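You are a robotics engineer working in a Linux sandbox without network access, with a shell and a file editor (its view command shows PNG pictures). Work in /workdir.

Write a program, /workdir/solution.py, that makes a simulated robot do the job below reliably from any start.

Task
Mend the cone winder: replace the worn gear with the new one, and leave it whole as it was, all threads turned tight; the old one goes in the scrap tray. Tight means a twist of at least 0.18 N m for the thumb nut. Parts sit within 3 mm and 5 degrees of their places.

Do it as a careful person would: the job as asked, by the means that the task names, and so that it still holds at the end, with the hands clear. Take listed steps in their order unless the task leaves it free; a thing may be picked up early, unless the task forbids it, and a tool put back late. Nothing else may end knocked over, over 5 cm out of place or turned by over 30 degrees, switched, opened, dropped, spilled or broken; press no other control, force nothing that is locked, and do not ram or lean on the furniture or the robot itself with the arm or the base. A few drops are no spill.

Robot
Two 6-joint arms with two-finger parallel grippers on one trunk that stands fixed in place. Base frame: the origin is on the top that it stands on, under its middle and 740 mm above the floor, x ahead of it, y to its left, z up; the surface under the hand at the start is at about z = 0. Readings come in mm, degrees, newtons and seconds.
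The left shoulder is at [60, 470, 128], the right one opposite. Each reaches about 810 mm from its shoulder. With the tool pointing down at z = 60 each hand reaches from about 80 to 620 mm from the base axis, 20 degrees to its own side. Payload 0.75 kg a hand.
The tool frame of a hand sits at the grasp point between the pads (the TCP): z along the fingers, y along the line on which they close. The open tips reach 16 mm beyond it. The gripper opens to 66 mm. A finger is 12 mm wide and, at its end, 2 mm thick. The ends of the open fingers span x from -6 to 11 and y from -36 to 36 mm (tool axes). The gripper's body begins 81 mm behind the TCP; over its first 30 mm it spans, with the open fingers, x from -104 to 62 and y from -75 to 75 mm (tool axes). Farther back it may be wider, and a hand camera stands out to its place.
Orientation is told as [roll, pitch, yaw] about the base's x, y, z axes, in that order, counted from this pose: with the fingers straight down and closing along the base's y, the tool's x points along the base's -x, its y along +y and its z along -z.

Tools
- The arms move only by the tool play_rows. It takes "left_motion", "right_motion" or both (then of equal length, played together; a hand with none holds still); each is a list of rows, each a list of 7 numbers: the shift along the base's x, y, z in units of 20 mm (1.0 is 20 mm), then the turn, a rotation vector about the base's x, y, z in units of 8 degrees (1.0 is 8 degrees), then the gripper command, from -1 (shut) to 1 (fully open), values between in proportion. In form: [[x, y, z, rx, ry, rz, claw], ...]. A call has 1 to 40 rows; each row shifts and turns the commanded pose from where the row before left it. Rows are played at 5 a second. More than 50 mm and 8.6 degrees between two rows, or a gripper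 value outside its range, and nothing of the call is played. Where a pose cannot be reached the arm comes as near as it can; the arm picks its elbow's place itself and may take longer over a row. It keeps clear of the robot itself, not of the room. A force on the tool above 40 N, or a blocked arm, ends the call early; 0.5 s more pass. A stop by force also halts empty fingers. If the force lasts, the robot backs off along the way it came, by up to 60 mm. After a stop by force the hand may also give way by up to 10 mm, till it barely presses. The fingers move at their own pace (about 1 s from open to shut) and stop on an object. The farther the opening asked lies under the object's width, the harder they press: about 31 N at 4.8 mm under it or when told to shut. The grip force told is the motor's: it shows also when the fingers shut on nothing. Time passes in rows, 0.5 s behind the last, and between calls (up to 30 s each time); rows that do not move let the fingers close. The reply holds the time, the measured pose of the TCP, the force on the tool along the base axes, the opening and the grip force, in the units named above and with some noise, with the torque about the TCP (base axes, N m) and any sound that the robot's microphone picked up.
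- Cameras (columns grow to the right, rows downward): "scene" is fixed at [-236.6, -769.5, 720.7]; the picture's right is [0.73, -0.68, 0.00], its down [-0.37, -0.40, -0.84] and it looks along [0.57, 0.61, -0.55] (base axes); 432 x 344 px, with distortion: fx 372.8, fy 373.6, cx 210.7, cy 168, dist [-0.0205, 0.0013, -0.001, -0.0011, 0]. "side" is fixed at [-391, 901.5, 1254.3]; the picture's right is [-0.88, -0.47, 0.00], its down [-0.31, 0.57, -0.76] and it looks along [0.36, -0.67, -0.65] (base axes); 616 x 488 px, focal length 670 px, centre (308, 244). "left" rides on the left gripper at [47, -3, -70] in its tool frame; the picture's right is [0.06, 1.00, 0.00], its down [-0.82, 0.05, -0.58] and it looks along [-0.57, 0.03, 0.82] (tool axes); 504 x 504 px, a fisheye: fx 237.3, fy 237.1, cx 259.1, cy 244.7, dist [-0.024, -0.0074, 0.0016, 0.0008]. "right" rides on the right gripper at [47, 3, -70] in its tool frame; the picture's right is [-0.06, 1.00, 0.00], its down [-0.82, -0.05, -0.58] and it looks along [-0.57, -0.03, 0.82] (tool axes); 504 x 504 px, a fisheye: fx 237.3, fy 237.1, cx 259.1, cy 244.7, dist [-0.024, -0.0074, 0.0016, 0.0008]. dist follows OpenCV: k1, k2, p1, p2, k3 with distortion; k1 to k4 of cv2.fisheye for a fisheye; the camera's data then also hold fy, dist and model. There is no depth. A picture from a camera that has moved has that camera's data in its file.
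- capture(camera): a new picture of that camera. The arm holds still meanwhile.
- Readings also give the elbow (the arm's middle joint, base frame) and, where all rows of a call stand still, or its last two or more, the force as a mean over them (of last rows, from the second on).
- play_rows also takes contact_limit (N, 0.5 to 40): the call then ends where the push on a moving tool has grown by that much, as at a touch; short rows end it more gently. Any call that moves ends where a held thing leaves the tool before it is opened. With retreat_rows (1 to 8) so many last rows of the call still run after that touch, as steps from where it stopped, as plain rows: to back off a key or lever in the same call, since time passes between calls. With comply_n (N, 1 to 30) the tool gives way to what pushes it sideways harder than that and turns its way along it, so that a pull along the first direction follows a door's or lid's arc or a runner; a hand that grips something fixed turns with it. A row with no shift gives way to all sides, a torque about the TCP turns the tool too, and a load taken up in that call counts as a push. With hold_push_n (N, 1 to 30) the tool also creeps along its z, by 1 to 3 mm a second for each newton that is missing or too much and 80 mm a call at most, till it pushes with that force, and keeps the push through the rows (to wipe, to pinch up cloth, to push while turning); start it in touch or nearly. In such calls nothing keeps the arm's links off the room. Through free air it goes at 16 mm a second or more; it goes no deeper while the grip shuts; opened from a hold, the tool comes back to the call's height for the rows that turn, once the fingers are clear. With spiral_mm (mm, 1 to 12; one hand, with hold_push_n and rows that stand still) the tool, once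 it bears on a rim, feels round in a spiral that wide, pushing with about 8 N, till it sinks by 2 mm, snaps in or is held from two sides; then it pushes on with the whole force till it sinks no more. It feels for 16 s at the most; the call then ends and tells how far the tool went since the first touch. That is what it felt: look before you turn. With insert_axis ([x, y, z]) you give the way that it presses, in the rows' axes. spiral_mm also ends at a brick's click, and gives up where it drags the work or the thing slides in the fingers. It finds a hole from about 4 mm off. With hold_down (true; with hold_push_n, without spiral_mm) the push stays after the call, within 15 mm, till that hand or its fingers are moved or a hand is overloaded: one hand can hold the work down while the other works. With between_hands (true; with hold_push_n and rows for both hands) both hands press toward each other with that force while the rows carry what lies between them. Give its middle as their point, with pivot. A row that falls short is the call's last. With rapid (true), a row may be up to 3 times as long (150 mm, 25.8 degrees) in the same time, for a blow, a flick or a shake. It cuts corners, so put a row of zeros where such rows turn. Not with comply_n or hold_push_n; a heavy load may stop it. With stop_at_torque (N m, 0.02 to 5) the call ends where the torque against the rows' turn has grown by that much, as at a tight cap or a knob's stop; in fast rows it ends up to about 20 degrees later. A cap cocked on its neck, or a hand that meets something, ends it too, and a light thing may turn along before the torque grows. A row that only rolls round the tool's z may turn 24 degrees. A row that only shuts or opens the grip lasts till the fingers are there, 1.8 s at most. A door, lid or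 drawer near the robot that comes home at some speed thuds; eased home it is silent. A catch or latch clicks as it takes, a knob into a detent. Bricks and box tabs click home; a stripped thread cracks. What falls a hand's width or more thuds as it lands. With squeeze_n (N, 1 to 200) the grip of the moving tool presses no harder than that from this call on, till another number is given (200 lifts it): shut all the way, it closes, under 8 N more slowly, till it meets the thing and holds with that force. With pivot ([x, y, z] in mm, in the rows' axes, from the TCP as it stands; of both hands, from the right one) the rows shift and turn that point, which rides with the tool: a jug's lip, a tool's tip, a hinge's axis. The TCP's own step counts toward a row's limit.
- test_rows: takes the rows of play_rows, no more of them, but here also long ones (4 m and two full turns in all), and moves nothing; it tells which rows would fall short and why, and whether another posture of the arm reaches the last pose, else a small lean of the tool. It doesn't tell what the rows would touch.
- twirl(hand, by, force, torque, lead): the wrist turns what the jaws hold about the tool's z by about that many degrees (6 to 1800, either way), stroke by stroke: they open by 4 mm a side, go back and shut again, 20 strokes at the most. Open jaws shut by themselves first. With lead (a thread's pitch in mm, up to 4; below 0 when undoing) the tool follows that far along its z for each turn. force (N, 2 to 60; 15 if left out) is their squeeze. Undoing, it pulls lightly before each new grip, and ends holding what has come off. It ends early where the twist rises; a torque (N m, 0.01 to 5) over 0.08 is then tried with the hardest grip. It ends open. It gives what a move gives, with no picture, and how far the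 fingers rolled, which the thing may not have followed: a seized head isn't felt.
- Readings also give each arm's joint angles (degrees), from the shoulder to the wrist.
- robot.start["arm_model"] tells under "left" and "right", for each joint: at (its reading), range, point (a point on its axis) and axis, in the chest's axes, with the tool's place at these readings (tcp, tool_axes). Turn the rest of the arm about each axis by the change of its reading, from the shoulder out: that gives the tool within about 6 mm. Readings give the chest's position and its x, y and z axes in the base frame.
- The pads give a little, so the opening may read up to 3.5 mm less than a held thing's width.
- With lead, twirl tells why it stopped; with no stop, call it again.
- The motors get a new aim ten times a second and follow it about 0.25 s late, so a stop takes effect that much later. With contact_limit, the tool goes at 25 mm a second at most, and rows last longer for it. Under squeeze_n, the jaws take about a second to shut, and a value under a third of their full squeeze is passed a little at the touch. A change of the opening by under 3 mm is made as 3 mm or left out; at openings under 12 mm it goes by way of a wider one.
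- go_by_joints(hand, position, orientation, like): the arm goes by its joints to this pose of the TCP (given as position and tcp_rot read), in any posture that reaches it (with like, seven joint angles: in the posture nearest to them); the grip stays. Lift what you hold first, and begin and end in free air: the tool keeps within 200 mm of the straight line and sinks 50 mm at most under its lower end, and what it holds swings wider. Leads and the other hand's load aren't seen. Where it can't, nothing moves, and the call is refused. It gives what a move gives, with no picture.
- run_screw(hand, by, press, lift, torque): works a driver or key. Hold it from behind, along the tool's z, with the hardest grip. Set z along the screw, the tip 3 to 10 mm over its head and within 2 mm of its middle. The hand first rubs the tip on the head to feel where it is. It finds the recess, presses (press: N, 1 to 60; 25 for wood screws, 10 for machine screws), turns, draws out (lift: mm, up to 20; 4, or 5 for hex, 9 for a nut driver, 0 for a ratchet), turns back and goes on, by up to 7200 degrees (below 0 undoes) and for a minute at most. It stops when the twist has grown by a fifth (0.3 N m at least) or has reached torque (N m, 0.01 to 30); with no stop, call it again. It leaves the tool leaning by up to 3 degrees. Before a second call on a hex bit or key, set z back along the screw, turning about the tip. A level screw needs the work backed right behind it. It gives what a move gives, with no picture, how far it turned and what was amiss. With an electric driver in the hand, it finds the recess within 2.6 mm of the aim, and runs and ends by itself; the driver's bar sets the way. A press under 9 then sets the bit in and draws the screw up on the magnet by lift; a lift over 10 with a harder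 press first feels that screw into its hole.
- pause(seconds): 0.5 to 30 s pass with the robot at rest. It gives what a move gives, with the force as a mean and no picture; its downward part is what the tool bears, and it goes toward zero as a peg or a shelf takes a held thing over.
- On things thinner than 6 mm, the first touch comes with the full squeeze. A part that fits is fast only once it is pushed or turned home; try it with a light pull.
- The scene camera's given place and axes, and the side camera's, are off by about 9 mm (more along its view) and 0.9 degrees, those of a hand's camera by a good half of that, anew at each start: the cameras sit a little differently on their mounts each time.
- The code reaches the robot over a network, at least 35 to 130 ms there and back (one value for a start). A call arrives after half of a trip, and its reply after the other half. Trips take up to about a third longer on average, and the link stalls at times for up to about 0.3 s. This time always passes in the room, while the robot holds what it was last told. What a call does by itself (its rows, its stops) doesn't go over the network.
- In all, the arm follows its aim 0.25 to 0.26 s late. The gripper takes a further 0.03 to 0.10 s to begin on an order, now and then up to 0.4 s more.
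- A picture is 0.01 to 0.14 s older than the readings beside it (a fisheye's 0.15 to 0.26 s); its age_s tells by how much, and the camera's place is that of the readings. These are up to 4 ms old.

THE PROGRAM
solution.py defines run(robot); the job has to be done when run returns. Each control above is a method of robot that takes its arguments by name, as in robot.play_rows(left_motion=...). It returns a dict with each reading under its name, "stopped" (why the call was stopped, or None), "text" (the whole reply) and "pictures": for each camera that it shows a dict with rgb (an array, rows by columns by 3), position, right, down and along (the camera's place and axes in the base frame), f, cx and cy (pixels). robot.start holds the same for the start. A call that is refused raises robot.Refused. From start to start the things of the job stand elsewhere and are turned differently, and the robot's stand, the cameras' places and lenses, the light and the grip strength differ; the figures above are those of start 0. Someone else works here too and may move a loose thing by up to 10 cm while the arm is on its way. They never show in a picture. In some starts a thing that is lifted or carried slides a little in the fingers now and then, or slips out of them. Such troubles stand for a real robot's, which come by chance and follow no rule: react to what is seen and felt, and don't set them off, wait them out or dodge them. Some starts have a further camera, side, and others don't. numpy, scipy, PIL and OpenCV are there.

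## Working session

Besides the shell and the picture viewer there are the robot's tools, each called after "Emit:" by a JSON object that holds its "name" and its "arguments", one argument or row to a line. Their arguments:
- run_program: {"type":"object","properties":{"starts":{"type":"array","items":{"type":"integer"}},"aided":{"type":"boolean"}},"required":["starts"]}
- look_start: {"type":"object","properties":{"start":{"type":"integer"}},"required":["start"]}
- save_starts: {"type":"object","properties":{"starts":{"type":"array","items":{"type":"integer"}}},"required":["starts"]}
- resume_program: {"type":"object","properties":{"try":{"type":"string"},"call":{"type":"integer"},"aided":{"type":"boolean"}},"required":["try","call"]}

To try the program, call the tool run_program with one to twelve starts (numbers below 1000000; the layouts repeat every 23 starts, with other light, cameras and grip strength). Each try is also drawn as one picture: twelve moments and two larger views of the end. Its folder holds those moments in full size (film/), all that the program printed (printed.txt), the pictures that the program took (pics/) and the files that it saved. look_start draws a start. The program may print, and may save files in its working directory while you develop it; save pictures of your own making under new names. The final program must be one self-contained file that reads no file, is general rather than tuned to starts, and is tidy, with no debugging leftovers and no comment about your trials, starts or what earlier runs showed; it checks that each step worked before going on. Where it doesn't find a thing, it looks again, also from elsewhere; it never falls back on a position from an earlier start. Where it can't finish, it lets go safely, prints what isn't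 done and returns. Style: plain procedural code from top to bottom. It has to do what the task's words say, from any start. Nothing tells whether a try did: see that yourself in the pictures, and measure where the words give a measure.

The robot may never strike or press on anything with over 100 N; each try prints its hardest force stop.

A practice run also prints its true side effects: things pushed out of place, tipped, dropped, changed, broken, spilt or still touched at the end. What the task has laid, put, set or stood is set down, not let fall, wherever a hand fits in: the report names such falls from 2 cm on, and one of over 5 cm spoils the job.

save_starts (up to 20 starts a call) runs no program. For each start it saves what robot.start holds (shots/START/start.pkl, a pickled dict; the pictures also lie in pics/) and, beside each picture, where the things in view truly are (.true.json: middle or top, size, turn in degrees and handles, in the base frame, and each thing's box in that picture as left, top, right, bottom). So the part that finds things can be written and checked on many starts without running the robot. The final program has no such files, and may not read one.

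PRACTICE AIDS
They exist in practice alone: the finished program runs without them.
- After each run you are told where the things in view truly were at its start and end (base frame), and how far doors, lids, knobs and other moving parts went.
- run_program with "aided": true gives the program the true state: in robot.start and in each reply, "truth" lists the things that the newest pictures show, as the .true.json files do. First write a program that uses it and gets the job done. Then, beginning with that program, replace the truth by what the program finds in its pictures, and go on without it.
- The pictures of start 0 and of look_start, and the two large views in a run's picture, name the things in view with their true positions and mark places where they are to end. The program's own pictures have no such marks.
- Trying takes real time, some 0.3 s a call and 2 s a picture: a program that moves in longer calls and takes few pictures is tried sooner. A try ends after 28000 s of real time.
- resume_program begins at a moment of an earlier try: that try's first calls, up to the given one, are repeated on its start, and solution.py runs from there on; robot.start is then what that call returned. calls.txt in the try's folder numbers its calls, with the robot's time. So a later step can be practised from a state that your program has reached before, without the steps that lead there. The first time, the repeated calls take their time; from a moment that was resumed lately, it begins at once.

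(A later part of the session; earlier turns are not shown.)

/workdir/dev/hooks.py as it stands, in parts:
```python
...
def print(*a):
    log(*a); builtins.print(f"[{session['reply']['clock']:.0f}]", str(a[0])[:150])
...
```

Emit:
{"name": "run_program", "arguments": {
  "starts": [696,697,698,699,700,701,702,703,704,705,706,707]
}}

```text
start 696: the program ran to its end; ended at 1099 s after 639 calls; force stops 0; side effects: none; picture: runs/079_start696/film.png
truly, at the start (base frame, mm): drive gear middle [255.0, 82.0, 58.0], turned -90.0 degrees; spindle gear middle [255.0, -40.0, 58.0], turned -90.0 degrees; new gear middle [174.0, -173.0, 22.0], turned -114.0 degrees; bridge plate middle [255.0, 30.0, 62.0], turned -90.0 degrees; thumb nut middle [255.0, 10.0, 75.0], turned -90.0 degrees; winding head middle [255.0, -40.0, 104.0], turned -90.0 degrees; winder crank middle [255.0, 99.0, 96.0], turned -90.0 degrees; worn gear middle [255.0, 10.0, 44.0], turned -84.0 degrees; scrap tray top [304.0, -251.0, 15.0], turned 172.0 degrees; scrap tray middle [304.0, -251.0, 22.0], turned 172.0 degrees; cone winder base middle [255.0, 30.0, 44.0], turned -90.0 degrees; cone winder project board middle [320.0, -70.0, 6.0], turned -90.0 degrees; cone winder leaflet middle [581.0, -390.0, 133.0], turned -92.0 degrees; blue t-shirt middle [422.0, 421.0, 34.0], its own corners (two of the hem, then the upper outer ends) [[422.0, 352.0, 2.0], [422.0, 409.0, 1.0], [516.0, 450.0, 1.0], [340.0, 362.0, 5.0]], the middle of its top edge [427.0, 512.0, 2.0], 21% lying open; paper tape roll middle [650.0, 220.0, 8.0], turned -90.0 degrees; ribbon reel middle [640.0, 315.0, 11.0], turned -20.0 degrees
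truly, at the end (base frame, mm): drive gear middle [254.0, 83.0, 58.0], turned -92.0 degrees; spindle gear middle [253.0, -39.0, 58.0], turned -91.0 degrees; new gear middle [253.0, 11.0, 44.0], turned 171.0 degrees; bridge plate middle [253.0, 30.0, 62.0], turned -90.0 degrees; thumb nut middle [254.0, 11.0, 75.0], turned -122.0 degrees; winding head middle [253.0, -39.0, 103.0], turned -91.0 degrees; winder crank middle [254.0, 100.0, 96.0], turned -91.0 degrees; worn gear middle [303.0, -250.0, 27.0], turned -89.0 degrees; scrap tray top [304.0, -251.0, 15.0], turned 172.0 degrees; scrap tray middle [304.0, -251.0, 22.0], turned 172.0 degrees; cone winder project board middle [320.0, -70.0, 6.0], turned -90.0 degrees; cone winder base middle [254.0, 31.0, 44.0], turned -90.0 degrees; blue t-shirt middle [422.0, 421.0, 34.0], its own corners (two of the hem, then the upper outer ends) [[422.0, 352.0, 2.0], [422.0, 409.0, 1.0], [516.0, 450.0, 1.0], [340.0, 362.0, 5.0]], the middle of its top edge [427.0, 512.0, 2.0], 21% lying open; cone winder leaflet middle [581.0, -390.0, 133.0], turned -92.0 degrees; paper tape roll middle [650.0, 220.0, 8.0], turned -90.0 degrees; yarn cake middle [630.0, 430.0, 30.0], turned -70.0 degrees
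Mishap: the left arm was stopped (stopped in row 6 (left hand): the held thing left the tool; the commanded pose is now the measured one)
Mishap: the left arm was stopped on its way (stopped in row 14 (left hand): the held thing left the tool; the commanded pose is now the measured one)
Mishap: the nut has turned in the fingers
The cone winder is mended, and the worn gear is in the scrap tray.

start 697: the program ran to its end; ended at 948 s after 580 calls; force stops 0; side effects: none; picture: runs/079_start697/film.png
truly, at the start (base frame, mm): drive gear middle [255.0, 82.0, 58.0], turned -90.0 degrees; spindle gear middle [255.0, -40.0, 58.0], turned -90.0 degrees; new gear middle [168.0, -217.0, 20.0], turned -3.0 degrees; bridge plate middle [255.0, 30.0, 62.0], turned -90.0 degrees; thumb nut middle [255.0, 10.0, 75.0], turned -90.0 degrees; winding head middle [255.0, -40.0, 104.0], turned -90.0 degrees; winder crank middle [255.0, 99.0, 96.0], turned -90.0 degrees; worn gear middle [255.0, 10.0, 44.0], turned -84.0 degrees; scrap tray top [304.0, -225.0, 15.0], turned -173.0 degrees; cone winder base middle [255.0, 30.0, 44.0], turned -90.0 degrees; scrap tray middle [304.0, -225.0, 22.0], turned -173.0 degrees; cone winder project board middle [320.0, -70.0, 6.0], turned -90.0 degrees; cone winder leaflet middle [578.0, -417.0, 133.0], turned -90.0 degrees; paper tape roll middle [650.0, 220.0, 8.0], turned -90.0 degrees; blue t-shirt middle [422.0, 421.0, 34.0], its own corners (two of the hem, then the upper outer ends) [[422.0, 352.0, 2.0], [422.0, 409.0, 1.0], [516.0, 450.0, 1.0], [340.0, 362.0, 5.0]], the middle of its top edge [427.0, 512.0, 2.0], 21% lying open; ribbon reel middle [640.0, 315.0, 11.0], turned -20.0 degrees
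truly, at the end (base frame, mm): drive gear middle [255.0, 82.0, 58.0], turned -89.0 degrees; spindle gear middle [255.0, -40.0, 58.0], turned -91.0 degrees; new gear middle [255.0, 10.0, 44.0], turned -78.0 degrees; bridge plate middle [254.0, 30.0, 62.0], turned -90.0 degrees; thumb nut middle [255.0, 10.0, 75.0], turned 3.0 degrees; winding head middle [255.0, -40.0, 103.0], turned -91.0 degrees; winder crank middle [255.0, 99.0, 96.0], turned -90.0 degrees; worn gear middle [304.0, -226.0, 27.0], turned -86.0 degrees; scrap tray top [304.0, -225.0, 15.0], turned -173.0 degrees; scrap tray middle [304.0, -225.0, 22.0], turned -173.0 degrees; cone winder project board middle [320.0, -70.0, 6.0], turned -90.0 degrees; cone winder base middle [255.0, 30.0, 44.0], turned -90.0 degrees; blue t-shirt middle [422.0, 421.0, 34.0], its own corners (two of the hem, then the upper outer ends) [[422.0, 352.0, 2.0], [422.0, 409.0, 1.0], [516.0, 450.0, 1.0], [340.0, 362.0, 5.0]], the middle of its top edge [427.0, 512.0, 2.0], 21% lying open; cone winder leaflet middle [578.0, -417.0, 133.0], turned -90.0 degrees
The cone winder is mended, and the worn gear is in the scrap tray.

start 698: the program ran to its end; ended at 978 s after 565 calls; force stops 0; side effects: none; picture: runs/079_start698/film.png
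truly, at the start (base frame, mm): drive gear middle [255.0, 82.0, 58.0], turned -90.0 degrees; spindle gear middle [255.0, -40.0, 58.0], turned -90.0 degrees; new gear middle [171.0, -212.0, 21.0], turned 118.0 degrees; bridge plate middle [255.0, 30.0, 62.0], turned -90.0 degrees; thumb nut middle [255.0, 10.0, 75.0], turned -90.0 degrees; winding head middle [255.0, -40.0, 104.0], turned -90.0 degrees; winder crank middle [255.0, 99.0, 96.0], turned -90.0 degrees; worn gear middle [255.0, 10.0, 44.0], turned -84.0 degrees; scrap tray top [270.0, -340.0, 15.0], turned -90.0 degrees; cone winder base middle [255.0, 30.0, 44.0], turned -90.0 degrees; cone winder project board middle [320.0, -70.0, 6.0], turned -90.0 degrees; scrap tray middle [270.0, -340.0, 22.0], turned -90.0 degrees; cone winder leaflet middle [589.0, -390.0, 133.0], turned -90.0 degrees; paper tape roll middle [650.0, 220.0, 8.0], turned -90.0 degrees; blue t-shirt middle [422.0, 421.0, 34.0], its own corners (two of the hem, then the upper outer ends) [[422.0, 352.0, 2.0], [422.0, 409.0, 1.0], [516.0, 450.0, 1.0], [340.0, 362.0, 5.0]], the middle of its top edge [427.0, 512.0, 2.0], 21% lying open; ribbon reel middle [640.0, 315.0, 11.0], turned -20.0 degrees
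truly, at the end (base frame, mm): drive gear middle [255.0, 82.0, 58.0], turned -90.0 degrees; spindle gear middle [255.0, -40.0, 58.0], turned -91.0 degrees; new gear middle [255.0, 10.0, 44.0], turned 44.0 degrees; bridge plate middle [255.0, 31.0, 62.0], turned -90.0 degrees; thumb nut middle [255.0, 10.0, 75.0], turned 2.0 degrees; winding head middle [255.0, -40.0, 103.0], turned -93.0 degrees; winder crank middle [255.0, 99.0, 96.0], turned -90.0 degrees; worn gear middle [271.0, -340.0, 27.0], turned -85.0 degrees; scrap tray top [270.0, -340.0, 15.0], turned -90.0 degrees; scrap tray middle [270.0, -340.0, 22.0], turned -90.0 degrees; cone winder project board middle [320.0, -70.0, 6.0], turned -90.0 degrees; cone winder base middle [255.0, 30.0, 44.0], turned -90.0 degrees; blue t-shirt middle [422.0, 421.0, 34.0], its own corners (two of the hem, then the upper outer ends) [[422.0, 352.0, 2.0], [422.0, 409.0, 1.0], [516.0, 450.0, 1.0], [340.0, 362.0, 5.0]], the middle of its top edge [427.0, 512.0, 2.0], 21% lying open; cone winder leaflet middle [589.0, -390.0, 133.0], turned -90.0 degrees; ribbon reel middle [640.0, 315.0, 11.0], turned -20.0 degrees; paper tape roll middle [650.0, 220.0, 8.0], turned -90.0 degrees
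The cone winder is mended, and the worn gear is in the scrap tray.

start 699: the program ran to its end; ended at 1021 s after 604 calls; force stops 0; side effects: none; picture: runs/079_start699/film.png
truly, at the start (base frame, mm): drive gear middle [205.0, 132.0, 58.0], turned -90.0 degrees; spindle gear middle [205.0, 10.0, 58.0], turned -90.0 degrees; new gear middle [138.0, -124.0, 23.0], turned 19.0 degrees; bridge plate middle [205.0, 80.0, 62.0], turned -90.0 degrees; thumb nut middle [205.0, 60.0, 75.0], turned -90.0 degrees; winding head middle [205.0, 10.0, 104.0], turned -90.0 degrees; winder crank middle [205.0, 149.0, 96.0], turned -90.0 degrees; worn gear middle [205.0, 60.0, 44.0], turned -84.0 degrees; scrap tray top [220.0, -290.0, 15.0], turned -90.0 degrees; scrap tray middle [220.0, -290.0, 22.0], turned -90.0 degrees; cone winder project board middle [270.0, -20.0, 6.0], turned -90.0 degrees; cone winder base middle [205.0, 80.0, 44.0], turned -90.0 degrees; cone winder leaflet middle [531.0, -393.0, 133.0], turned -89.0 degrees; paper tape roll middle [600.0, 270.0, 8.0], turned -90.0 degrees; blue t-shirt middle [372.0, 471.0, 34.0], its own corners (two of the hem, then the upper outer ends) [[372.0, 402.0, 2.0], [372.0, 459.0, 1.0], [466.0, 500.0, 1.0], [290.0, 412.0, 5.0]], the middle of its top edge [377.0, 562.0, 2.0], 21% lying open; ribbon reel middle [590.0, 365.0, 11.0], turned -20.0 degrees
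truly, at the end (base frame, mm): drive gear middle [204.0, 133.0, 58.0], turned -91.0 degrees; spindle gear middle [204.0, 11.0, 58.0], turned -91.0 degrees; new gear middle [204.0, 61.0, 44.0], turned 20.0 degrees; bridge plate middle [204.0, 80.0, 62.0], turned -90.0 degrees; thumb nut middle [204.0, 61.0, 75.0], turned -143.0 degrees; winding head middle [204.0, 12.0, 103.0], turned -91.0 degrees; winder crank middle [205.0, 150.0, 96.0], turned -91.0 degrees; worn gear middle [220.0, -289.0, 27.0], turned -86.0 degrees; scrap tray top [220.0, -289.0, 15.0], turned -90.0 degrees; scrap tray middle [220.0, -289.0, 22.0], turned -90.0 degrees; cone winder project board middle [270.0, -19.0, 6.0], turned -90.0 degrees; cone winder base middle [204.0, 81.0, 44.0], turned -90.0 degrees; blue t-shirt middle [372.0, 471.0, 34.0], its own corners (two of the hem, then the upper outer ends) [[372.0, 402.0, 2.0], [372.0, 459.0, 1.0], [466.0, 500.0, 1.0], [290.0, 412.0, 5.0]], the middle of its top edge [377.0, 562.0, 2.0], 21% lying open; cone winder leaflet middle [531.0, -393.0, 133.0], turned -89.0 degrees; ribbon reel middle [590.0, 365.0, 11.0], turned -20.0 degrees; paper tape roll middle [600.0, 270.0, 8.0], turned -90.0 degrees
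The cone winder is mended, and the worn gear is in the scrap tray.

start 700: the program ran to its end; ended at 968 s after 586 calls; force stops 0; side effects: none; picture: runs/079_start700/film.png
truly, at the start (base frame, mm): drive gear middle [255.0, 82.0, 58.0], turned -90.0 degrees; spindle gear middle [255.0, -40.0, 58.0], turned -90.0 degrees; new gear middle [145.0, -168.0, 12.0], turned -125.0 degrees; bridge plate middle [255.0, 30.0, 62.0], turned -90.0 degrees; thumb nut middle [255.0, 10.0, 75.0], turned -90.0 degrees; winding head middle [255.0, -40.0, 104.0], turned -90.0 degrees; winder crank middle [255.0, 99.0, 96.0], turned -90.0 degrees; worn gear middle [255.0, 10.0, 44.0], turned -84.0 degrees; scrap tray top [270.0, -340.0, 15.0], turned -90.0 degrees; cone winder base middle [255.0, 30.0, 44.0], turned -90.0 degrees; cone winder project board middle [320.0, -70.0, 6.0], turned -90.0 degrees; scrap tray middle [270.0, -340.0, 22.0], turned -90.0 degrees; cone winder leaflet middle [585.0, -390.0, 133.0], turned -90.0 degrees; blue t-shirt middle [422.0, 421.0, 34.0], its own corners (two of the hem, then the upper outer ends) [[422.0, 352.0, 2.0], [422.0, 409.0, 1.0], [516.0, 450.0, 1.0], [340.0, 362.0, 5.0]], the middle of its top edge [427.0, 512.0, 2.0], 21% lying open; paper tape roll middle [650.0, 220.0, 8.0], turned -90.0 degrees; ribbon reel middle [640.0, 315.0, 11.0], turned -20.0 degrees
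truly, at the end (base frame, mm): drive gear middle [253.0, 85.0, 58.0], turned -91.0 degrees; spindle gear middle [252.0, -37.0, 58.0], turned -91.0 degrees; new gear middle [253.0, 13.0, 44.0], turned -126.0 degrees; bridge plate middle [253.0, 33.0, 62.0], turned -90.0 degrees; thumb nut middle [253.0, 13.0, 75.0], turned 14.0 degrees; winding head middle [252.0, -37.0, 103.0], turned -91.0 degrees; winder crank middle [254.0, 102.0, 96.0], turned -91.0 degrees; worn gear middle [270.0, -338.0, 27.0], turned -84.0 degrees; scrap tray top [270.0, -339.0, 15.0], turned -90.0 degrees; scrap tray middle [270.0, -339.0, 22.0], turned -90.0 degrees; cone winder project board middle [320.0, -69.0, 6.0], turned -90.0 degrees; cone winder base middle [253.0, 33.0, 44.0], turned -91.0 degrees; blue t-shirt middle [422.0, 421.0, 34.0], its own corners (two of the hem, then the upper outer ends) [[422.0, 352.0, 2.0], [422.0, 409.0, 1.0], [516.0, 450.0, 1.0], [340.0, 362.0, 5.0]], the middle of its top edge [427.0, 512.0, 2.0], 21% lying open; cone winder leaflet middle [585.0, -390.0, 133.0], turned -90.0 degrees; ribbon reel middle [640.0, 315.0, 11.0], turned -20.0 degrees; paper tape roll middle [650.0, 220.0, 8.0], turned -90.0 degrees
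The cone winder is mended, and the worn gear is in the scrap tray.

start 701: the program ran to its end; ended at 1042 s after 592 calls; force stops 0; side effects: none; picture: runs/079_start701/film.png
truly, at the start (base frame, mm): drive gear middle [255.0, 82.0, 58.0], turned -90.0 degrees; spindle gear middle [255.0, -40.0, 58.0], turned -90.0 degrees; new gear middle [155.0, -245.0, 18.0], turned -80.0 degrees; bridge plate middle [255.0, 30.0, 62.0], turned -90.0 degrees; thumb nut middle [255.0, 10.0, 75.0], turned -90.0 degrees; winding head middle [255.0, -40.0, 104.0], turned -90.0 degrees; winder crank middle [255.0, 99.0, 96.0], turned -90.0 degrees; worn gear middle [255.0, 10.0, 44.0], turned -84.0 degrees; scrap tray top [270.0, -340.0, 15.0], turned -90.0 degrees; cone winder base middle [255.0, 30.0, 44.0], turned -90.0 degrees; scrap tray middle [270.0, -340.0, 22.0], turned -90.0 degrees; cone winder project board middle [320.0, -70.0, 6.0], turned -90.0 degrees; cone winder leaflet middle [577.0, -378.0, 133.0], turned -89.0 degrees; blue t-shirt middle [422.0, 421.0, 34.0], its own corners (two of the hem, then the upper outer ends) [[422.0, 352.0, 2.0], [422.0, 409.0, 1.0], [516.0, 450.0, 1.0], [340.0, 362.0, 5.0]], the middle of its top edge [427.0, 512.0, 2.0], 21% lying open; paper tape roll middle [650.0, 220.0, 8.0], turned -90.0 degrees; ribbon reel middle [640.0, 315.0, 11.0], turned -20.0 degrees
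truly, at the end (base frame, mm): drive gear middle [254.0, 83.0, 58.0], turned -92.0 degrees; spindle gear middle [253.0, -39.0, 58.0], turned -91.0 degrees; new gear middle [254.0, 11.0, 44.0], turned -154.0 degrees; bridge plate middle [254.0, 30.0, 62.0], turned -90.0 degrees; thumb nut middle [254.0, 11.0, 75.0], turned 5.0 degrees; winding head middle [253.0, -39.0, 103.0], turned -91.0 degrees; winder crank middle [254.0, 100.0, 96.0], turned -91.0 degrees; worn gear middle [270.0, -340.0, 27.0], turned -86.0 degrees; scrap tray top [270.0, -340.0, 15.0], turned -90.0 degrees; scrap tray middle [270.0, -340.0, 22.0], turned -90.0 degrees; cone winder project board middle [320.0, -70.0, 6.0], turned -90.0 degrees; cone winder base middle [254.0, 31.0, 44.0], turned -90.0 degrees; blue t-shirt middle [422.0, 421.0, 34.0], its own corners (two of the hem, then the upper outer ends) [[422.0, 352.0, 2.0], [422.0, 409.0, 1.0], [516.0, 450.0, 1.0], [340.0, 362.0, 5.0]], the middle of its top edge [427.0, 512.0, 2.0], 21% lying open; cone winder leaflet middle [577.0, -378.0, 133.0], turned -89.0 degrees; ribbon reel middle [640.0, 315.0, 11.0], turned -20.0 degrees; paper tape roll middle [650.0, 220.0, 8.0], turned -90.0 degrees
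The cone winder is mended, and the worn gear is in the scrap tray.

start 702: the program ran to its end; ended at 1004 s after 612 calls; force stops 0; side effects: none; picture: runs/079_start702/film.png
truly, at the start (base frame, mm): drive gear middle [255.0, 82.0, 58.0], turned -90.0 degrees; spindle gear middle [255.0, -40.0, 58.0], turned -90.0 degrees; new gear middle [210.0, -172.0, 23.0], turned -22.0 degrees; bridge plate middle [255.0, 30.0, 62.0], turned -90.0 degrees; thumb nut middle [255.0, 10.0, 75.0], turned -90.0 degrees; winding head middle [255.0, -40.0, 104.0], turned -90.0 degrees; winder crank middle [255.0, 99.0, 96.0], turned -90.0 degrees; worn gear middle [255.0, 10.0, 44.0], turned -84.0 degrees; scrap tray top [270.0, -340.0, 15.0], turned -90.0 degrees; cone winder base middle [255.0, 30.0, 44.0], turned -90.0 degrees; cone winder project board middle [320.0, -70.0, 6.0], turned -90.0 degrees; scrap tray middle [270.0, -340.0, 22.0], turned -90.0 degrees; cone winder leaflet middle [575.0, -397.0, 133.0], turned -89.0 degrees; blue t-shirt middle [422.0, 421.0, 34.0], its own corners (two of the hem, then the upper outer ends) [[422.0, 352.0, 2.0], [422.0, 409.0, 1.0], [516.0, 450.0, 1.0], [340.0, 362.0, 5.0]], the middle of its top edge [427.0, 512.0, 2.0], 21% lying open; paper tape roll middle [650.0, 220.0, 8.0], turned -90.0 degrees; ribbon reel middle [640.0, 315.0, 11.0], turned -20.0 degrees
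truly, at the end (base frame, mm): drive gear middle [255.0, 82.0, 58.0], turned -90.0 degrees; spindle gear middle [255.0, -40.0, 58.0], turned -90.0 degrees; new gear middle [255.0, 11.0, 44.0], turned -14.0 degrees; bridge plate middle [254.0, 30.0, 62.0], turned -90.0 degrees; thumb nut middle [255.0, 10.0, 75.0], turned 1.0 degrees; winding head middle [255.0, -40.0, 103.0], turned -95.0 degrees; winder crank middle [255.0, 99.0, 96.0], turned -91.0 degrees; worn gear middle [269.0, -340.0, 27.0], turned -86.0 degrees; scrap tray top [270.0, -340.0, 15.0], turned -90.0 degrees; scrap tray middle [270.0, -340.0, 22.0], turned -90.0 degrees; cone winder project board middle [320.0, -70.0, 6.0], turned -90.0 degrees; cone winder base middle [255.0, 30.0, 44.0], turned -90.0 degrees; blue t-shirt middle [422.0, 421.0, 34.0], its own corners (two of the hem, then the upper outer ends) [[422.0, 352.0, 2.0], [422.0, 409.0, 1.0], [516.0, 450.0, 1.0], [340.0, 362.0, 5.0]], the middle of its top edge [427.0, 512.0, 2.0], 21% lying open; cone winder leaflet middle [575.0, -397.0, 133.0], turned -89.0 degrees; ribbon reel middle [640.0, 315.0, 11.0], turned -20.0 degrees; paper tape roll middle [650.0, 220.0, 8.0], turned -90.0 degrees
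Mishap: the right arm was stopped on its way (stopped in row 6 (right hand): the held thing left the tool; the commanded pose is now the measured one)
The cone winder is mended, and the worn gear is in the scrap tray.

start 703: the program ran to its end; ended at 1097 s after 630 calls; force stops 0; side effects: none; picture: runs/079_start703/film.png
truly, at the start (base frame, mm): drive gear middle [205.0, 132.0, 58.0], turned -90.0 degrees; spindle gear middle [205.0, 10.0, 58.0], turned -90.0 degrees; new gear middle [168.0, -166.0, 23.0], turned -54.0 degrees; bridge plate middle [205.0, 80.0, 62.0], turned -90.0 degrees; thumb nut middle [205.0, 60.0, 75.0], turned -90.0 degrees; winding head middle [205.0, 10.0, 104.0], turned -90.0 degrees; winder crank middle [205.0, 149.0, 96.0], turned -90.0 degrees; worn gear middle [205.0, 60.0, 44.0], turned -84.0 degrees; scrap tray top [220.0, -290.0, 15.0], turned -90.0 degrees; cone winder base middle [205.0, 80.0, 44.0], turned -90.0 degrees; cone winder project board middle [270.0, -20.0, 6.0], turned -90.0 degrees; scrap tray middle [220.0, -290.0, 22.0], turned -90.0 degrees; cone winder leaflet middle [531.0, -382.0, 133.0], turned -90.0 degrees; blue t-shirt middle [372.0, 471.0, 34.0], its own corners (two of the hem, then the upper outer ends) [[372.0, 402.0, 2.0], [372.0, 459.0, 1.0], [466.0, 500.0, 1.0], [290.0, 412.0, 5.0]], the middle of its top edge [377.0, 562.0, 2.0], 21% lying open; paper tape roll middle [600.0, 270.0, 8.0], turned -90.0 degrees; ribbon reel middle [590.0, 365.0, 11.0], turned -20.0 degrees
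truly, at the end (base frame, mm): drive gear middle [205.0, 131.0, 58.0], turned -91.0 degrees; spindle gear middle [205.0, 9.0, 58.0], turned -90.0 degrees; new gear middle [205.0, 59.0, 44.0], turned -56.0 degrees; bridge plate middle [205.0, 80.0, 62.0], turned -90.0 degrees; thumb nut middle [205.0, 59.0, 75.0], turned -142.0 degrees; winding head middle [205.0, 9.0, 103.0], turned -92.0 degrees; winder crank middle [205.0, 148.0, 96.0], turned -90.0 degrees; worn gear middle [220.0, -290.0, 27.0], turned -92.0 degrees; scrap tray top [220.0, -291.0, 15.0], turned -90.0 degrees; scrap tray middle [220.0, -291.0, 22.0], turned -90.0 degrees; cone winder project board middle [270.0, -21.0, 6.0], turned -90.0 degrees; cone winder base middle [205.0, 79.0, 44.0], turned -90.0 degrees; blue t-shirt middle [372.0, 471.0, 34.0], its own corners (two of the hem, then the upper outer ends) [[372.0, 402.0, 2.0], [372.0, 459.0, 1.0], [466.0, 500.0, 1.0], [290.0, 412.0, 5.0]], the middle of its top edge [377.0, 562.0, 2.0], 21% lying open; cone winder leaflet middle [531.0, -382.0, 133.0], turned -90.0 degrees; ribbon reel middle [590.0, 365.0, 11.0], turned -20.0 degrees; paper tape roll middle [600.0, 270.0, 8.0], turned -90.0 degrees
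Mishap: the left arm was stopped (stopped in row 1 (left hand): the held thing left the tool; the commanded pose is now the measured one)
Mishap: the new gear is not where it was
The cone winder is mended, and the worn gear is in the scrap tray.

start 704: the program ran to its end; ended at 1157 s after 699 calls; force stops 0; side effects: none; picture: runs/079_start704/film.png
truly, at the start (base frame, mm): drive gear middle [255.0, 82.0, 58.0], turned -90.0 degrees; spindle gear middle [255.0, -40.0, 58.0], turned -90.0 degrees; new gear middle [175.0, -182.0, 22.0], turned 102.0 degrees; bridge plate middle [255.0, 30.0, 62.0], turned -90.0 degrees; thumb nut middle [255.0, 10.0, 75.0], turned -90.0 degrees; winding head middle [255.0, -40.0, 104.0], turned -90.0 degrees; winder crank middle [255.0, 99.0, 96.0], turned -90.0 degrees; worn gear middle [255.0, 10.0, 44.0], turned -84.0 degrees; scrap tray top [270.0, -340.0, 15.0], turned -90.0 degrees; cone winder base middle [255.0, 30.0, 44.0], turned -90.0 degrees; cone winder project board middle [320.0, -70.0, 6.0], turned -90.0 degrees; scrap tray middle [270.0, -340.0, 22.0], turned -90.0 degrees; cone winder leaflet middle [585.0, -379.0, 133.0], turned -89.0 degrees; blue t-shirt middle [422.0, 421.0, 34.0], its own corners (two of the hem, then the upper outer ends) [[422.0, 352.0, 2.0], [422.0, 409.0, 1.0], [516.0, 450.0, 1.0], [340.0, 362.0, 5.0]], the middle of its top edge [427.0, 512.0, 2.0], 21% lying open; paper tape roll middle [650.0, 220.0, 8.0], turned -90.0 degrees; ribbon reel middle [640.0, 315.0, 11.0], turned -20.0 degrees
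truly, at the end (base frame, mm): drive gear middle [254.0, 84.0, 58.0], turned -91.0 degrees; spindle gear middle [252.0, -38.0, 58.0], turned -92.0 degrees; new gear middle [252.0, 12.0, 44.0], turned 31.0 degrees; bridge plate middle [253.0, 31.0, 62.0], turned -91.0 degrees; thumb nut middle [252.0, 12.0, 75.0], turned 97.0 degrees; winding head middle [252.0, -38.0, 103.0], turned -90.0 degrees; winder crank middle [254.0, 101.0, 96.0], turned -91.0 degrees; worn gear middle [270.0, -341.0, 27.0], turned -77.0 degrees; scrap tray top [270.0, -340.0, 15.0], turned -90.0 degrees; scrap tray middle [270.0, -340.0, 22.0], turned -90.0 degrees; cone winder project board middle [320.0, -70.0, 6.0], turned -90.0 degrees; cone winder base middle [253.0, 32.0, 44.0], turned -91.0 degrees; blue t-shirt middle [422.0, 421.0, 34.0], its own corners (two of the hem, then the upper outer ends) [[422.0, 352.0, 2.0], [422.0, 409.0, 1.0], [516.0, 450.0, 1.0], [340.0, 362.0, 5.0]], the middle of its top edge [427.0, 512.0, 2.0], 21% lying open; cone winder leaflet middle [585.0, -379.0, 133.0], turned -89.0 degrees; paper tape roll middle [650.0, 220.0, 8.0], turned -90.0 degrees; yarn cake middle [630.0, 430.0, 30.0], turned -70.0 degrees
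Mishap: the left arm was stopped on its way (stopped in row 8 (left hand): the held thing left the tool; the commanded pose is now the measured one)
Mishap: the worn gear is not seen in the tray
The cone winder is mended, and the worn gear is in the scrap tray.

start 705: the program ran to its end; ended at 1036 s after 593 calls; force stops 0; side effects: none; picture: runs/079_start705/film.png
truly, at the start (base frame, mm): drive gear middle [255.0, 82.0, 58.0], turned -90.0 degrees; spindle gear middle [255.0, -40.0, 58.0], turned -90.0 degrees; new gear middle [221.0, -198.0, 23.0], turned 28.0 degrees; bridge plate middle [255.0, 30.0, 62.0], turned -90.0 degrees; thumb nut middle [255.0, 10.0, 75.0], turned -90.0 degrees; winding head middle [255.0, -40.0, 104.0], turned -90.0 degrees; winder crank middle [255.0, 99.0, 96.0], turned -90.0 degrees; worn gear middle [255.0, 10.0, 44.0], turned -84.0 degrees; scrap tray top [270.0, -340.0, 15.0], turned -90.0 degrees; cone winder base middle [255.0, 30.0, 44.0], turned -90.0 degrees; cone winder project board middle [320.0, -70.0, 6.0], turned -90.0 degrees; scrap tray middle [270.0, -340.0, 22.0], turned -90.0 degrees; blue t-shirt middle [422.0, 421.0, 34.0], its own corners (two of the hem, then the upper outer ends) [[422.0, 352.0, 2.0], [422.0, 409.0, 1.0], [516.0, 450.0, 1.0], [340.0, 362.0, 5.0]], the middle of its top edge [427.0, 512.0, 2.0], 21% lying open; paper tape roll middle [650.0, 220.0, 8.0], turned -90.0 degrees; cone winder leaflet middle [585.0, -415.0, 133.0], turned -91.0 degrees; ribbon reel middle [640.0, 315.0, 11.0], turned -20.0 degrees
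truly, at the end (base frame, mm): drive gear middle [254.0, 83.0, 58.0], turned -92.0 degrees; spindle gear middle [254.0, -39.0, 58.0], turned -92.0 degrees; new gear middle [254.0, 11.0, 44.0], turned 28.0 degrees; bridge plate middle [254.0, 31.0, 62.0], turned -90.0 degrees; thumb nut middle [254.0, 11.0, 75.0], turned 11.0 degrees; winding head middle [254.0, -39.0, 103.0], turned -90.0 degrees; winder crank middle [255.0, 100.0, 96.0], turned -90.0 degrees; worn gear middle [269.0, -339.0, 27.0], turned -84.0 degrees; scrap tray top [270.0, -340.0, 15.0], turned -90.0 degrees; scrap tray middle [270.0, -340.0, 22.0], turned -90.0 degrees; cone winder project board middle [320.0, -70.0, 6.0], turned -90.0 degrees; cone winder base middle [254.0, 31.0, 44.0], turned -90.0 degrees; blue t-shirt middle [422.0, 421.0, 34.0], its own corners (two of the hem, then the upper outer ends) [[422.0, 352.0, 2.0], [422.0, 409.0, 1.0], [516.0, 450.0, 1.0], [340.0, 362.0, 5.0]], the middle of its top edge [427.0, 512.0, 2.0], 21% lying open; cone winder leaflet middle [585.0, -415.0, 133.0], turned -91.0 degrees; ribbon reel middle [640.0, 315.0, 11.0], turned -20.0 degrees; paper tape roll middle [650.0, 220.0, 8.0], turned -90.0 degrees
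The cone winder is mended, and the worn gear is in the scrap tray.

start 706: the program ran to its end; ended at 995 s after 576 calls; force stops 0; side effects: none; picture: runs/079_start706/film.png
truly, at the start (base frame, mm): drive gear middle [255.0, 82.0, 58.0], turned -90.0 degrees; spindle gear middle [255.0, -40.0, 58.0], turned -90.0 degrees; new gear middle [148.0, -218.0, 12.0], turned 83.0 degrees; bridge plate middle [255.0, 30.0, 62.0], turned -90.0 degrees; thumb nut middle [255.0, 10.0, 75.0], turned -90.0 degrees; winding head middle [255.0, -40.0, 104.0], turned -90.0 degrees; winder crank middle [255.0, 99.0, 96.0], turned -90.0 degrees; worn gear middle [255.0, 10.0, 44.0], turned -84.0 degrees; scrap tray top [286.0, -243.0, 15.0], turned -116.0 degrees; cone winder base middle [255.0, 30.0, 44.0], turned -90.0 degrees; scrap tray middle [286.0, -243.0, 22.0], turned -116.0 degrees; cone winder project board middle [320.0, -70.0, 6.0], turned -90.0 degrees; blue t-shirt middle [422.0, 421.0, 34.0], its own corners (two of the hem, then the upper outer ends) [[422.0, 352.0, 2.0], [422.0, 409.0, 1.0], [516.0, 450.0, 1.0], [340.0, 362.0, 5.0]], the middle of its top edge [427.0, 512.0, 2.0], 21% lying open; cone winder leaflet middle [582.0, -388.0, 133.0], turned -87.0 degrees; paper tape roll middle [650.0, 220.0, 8.0], turned -90.0 degrees; ribbon reel middle [640.0, 315.0, 11.0], turned -20.0 degrees
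truly, at the end (base frame, mm): drive gear middle [255.0, 83.0, 58.0], turned -91.0 degrees; spindle gear middle [255.0, -39.0, 58.0], turned -92.0 degrees; new gear middle [255.0, 11.0, 44.0], turned 79.0 degrees; bridge plate middle [255.0, 30.0, 62.0], turned -90.0 degrees; thumb nut middle [255.0, 11.0, 75.0], turned 13.0 degrees; winding head middle [255.0, -39.0, 103.0], turned -92.0 degrees; winder crank middle [255.0, 99.0, 96.0], turned -91.0 degrees; worn gear middle [287.0, -241.0, 27.0], turned -85.0 degrees; scrap tray top [286.0, -243.0, 15.0], turned -116.0 degrees; scrap tray middle [286.0, -243.0, 22.0], turned -116.0 degrees; cone winder project board middle [320.0, -70.0, 6.0], turned -90.0 degrees; cone winder base middle [255.0, 31.0, 44.0], turned -90.0 degrees; blue t-shirt middle [422.0, 421.0, 34.0], its own corners (two of the hem, then the upper outer ends) [[422.0, 352.0, 2.0], [422.0, 409.0, 1.0], [516.0, 450.0, 1.0], [340.0, 362.0, 5.0]], the middle of its top edge [427.0, 512.0, 2.0], 21% lying open; cone winder leaflet middle [582.0, -388.0, 133.0], turned -87.0 degrees; ribbon reel middle [640.0, 315.0, 11.0], turned -20.0 degrees; paper tape roll middle [650.0, 220.0, 8.0], turned -90.0 degrees
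The cone winder is mended, and the worn gear is in the scrap tray.

start 707: the program ran to its end; ended at 1074 s after 613 calls; force stops 0; side effects: none; picture: runs/079_start707/film.png
truly, at the start (base frame, mm): drive gear middle [255.0, 82.0, 58.0], turned -90.0 degrees; spindle gear middle [255.0, -40.0, 58.0], turned -90.0 degrees; new gear middle [147.0, -233.0, 17.0], turned -123.0 degrees; bridge plate middle [255.0, 30.0, 62.0], turned -90.0 degrees; thumb nut middle [255.0, 10.0, 75.0], turned -90.0 degrees; winding head middle [255.0, -40.0, 104.0], turned -90.0 degrees; winder crank middle [255.0, 99.0, 96.0], turned -90.0 degrees; worn gear middle [255.0, 10.0, 44.0], turned -84.0 degrees; scrap tray top [270.0, -340.0, 15.0], turned -90.0 degrees; cone winder base middle [255.0, 30.0, 44.0], turned -90.0 degrees; cone winder project board middle [320.0, -70.0, 6.0], turned -90.0 degrees; scrap tray middle [270.0, -340.0, 22.0], turned -90.0 degrees; cone winder leaflet middle [571.0, -388.0, 133.0], turned -90.0 degrees; paper tape roll middle [650.0, 220.0, 8.0], turned -90.0 degrees; blue t-shirt middle [422.0, 421.0, 34.0], its own corners (two of the hem, then the upper outer ends) [[422.0, 352.0, 2.0], [422.0, 409.0, 1.0], [516.0, 450.0, 1.0], [340.0, 362.0, 5.0]], the middle of its top edge [427.0, 512.0, 2.0], 21% lying open; ribbon reel middle [640.0, 315.0, 11.0], turned -20.0 degrees
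truly, at the end (base frame, mm): drive gear middle [255.0, 83.0, 58.0], turned -92.0 degrees; spindle gear middle [254.0, -39.0, 58.0], turned -91.0 degrees; new gear middle [255.0, 11.0, 44.0], turned 164.0 degrees; bridge plate middle [254.0, 31.0, 62.0], turned -90.0 degrees; thumb nut middle [255.0, 11.0, 75.0], turned -142.0 degrees; winding head middle [254.0, -39.0, 103.0], turned -91.0 degrees; winder crank middle [255.0, 100.0, 96.0], turned -90.0 degrees; worn gear middle [269.0, -339.0, 27.0], turned -87.0 degrees; scrap tray top [270.0, -340.0, 15.0], turned -90.0 degrees; scrap tray middle [270.0, -340.0, 22.0], turned -90.0 degrees; cone winder project board middle [320.0, -70.0, 6.0], turned -90.0 degrees; cone winder base middle [255.0, 31.0, 44.0], turned -90.0 degrees; blue t-shirt middle [422.0, 421.0, 34.0], its own corners (two of the hem, then the upper outer ends) [[422.0, 352.0, 2.0], [422.0, 409.0, 1.0], [516.0, 450.0, 1.0], [340.0, 362.0, 5.0]], the middle of its top edge [427.0, 512.0, 2.0], 21% lying open; cone winder leaflet middle [571.0, -388.0, 133.0], turned -90.0 degrees; ribbon reel middle [640.0, 315.0, 11.0], turned -20.0 degrees; paper tape roll middle [650.0, 220.0, 8.0], turned -90.0 degrees
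The cone winder is mended, and the worn gear is in the scrap tray.
```

```bash
cd /workdir; cmp solution.py dev/old/final_079.py && cmp solution.py runs/079_start707/solution.py && echo same; python3 - <<'E'
import cv2,glob,numpy as np
ims=[]
for s in (696,702,703,704):
    f=sorted(glob.glob(f'/workdir/runs/079_start{s}/pics/*_left.png'))[-1]
    im=cv2.resize(cv2.imread(f)[0:300,140:380],None,fx=1.4,fy=1.4,interpolation=cv2.INTER_CUBIC)
    cv2.putText(im,str(s),(5,410),0,0.8,(0,255,255),2); ims.append(im)
cv2.imwrite('/workdir/v/end079.png',np.hstack(ims))
E
```

```text
same
```

View /workdir/v/end079.png

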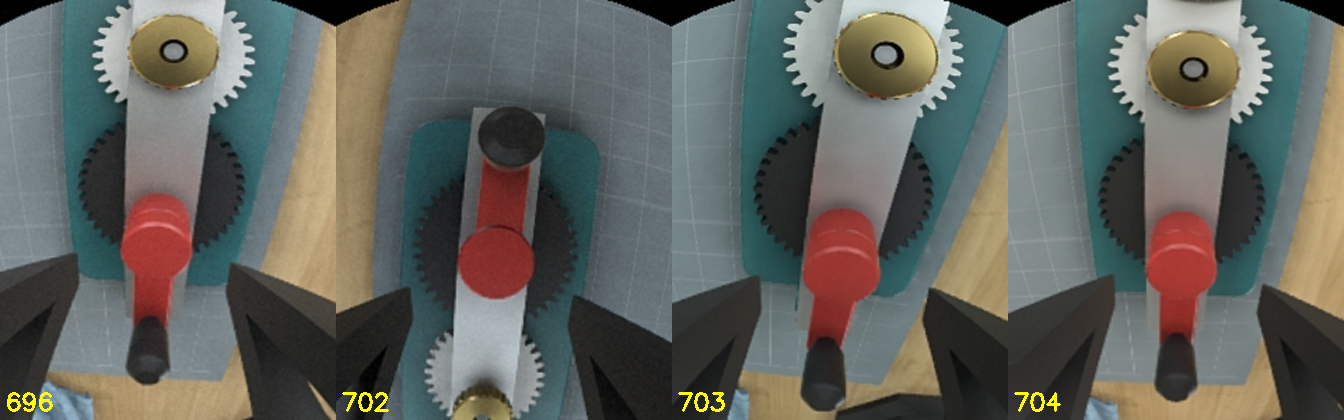

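```bash
cd /workdir && cmp solution.py dev/old/final_079.py && echo "identical to the tried version" && python3 -c "import ast;ast.parse(open('solution.py').read());print('parses')" && wc -l solution.py && grep -nE "open\(|pickle|imwrite|np\.load|np\.save|truth|aided" solution.py | head; ls -dt /workdir/*/ | head
```

```text
identical to the tried version
parses
2027 solution.py
/workdir/v/
/workdir/runs/
/workdir/dev/
/workdir/shots/
/workdir/pics/
/workdir/start0/
```

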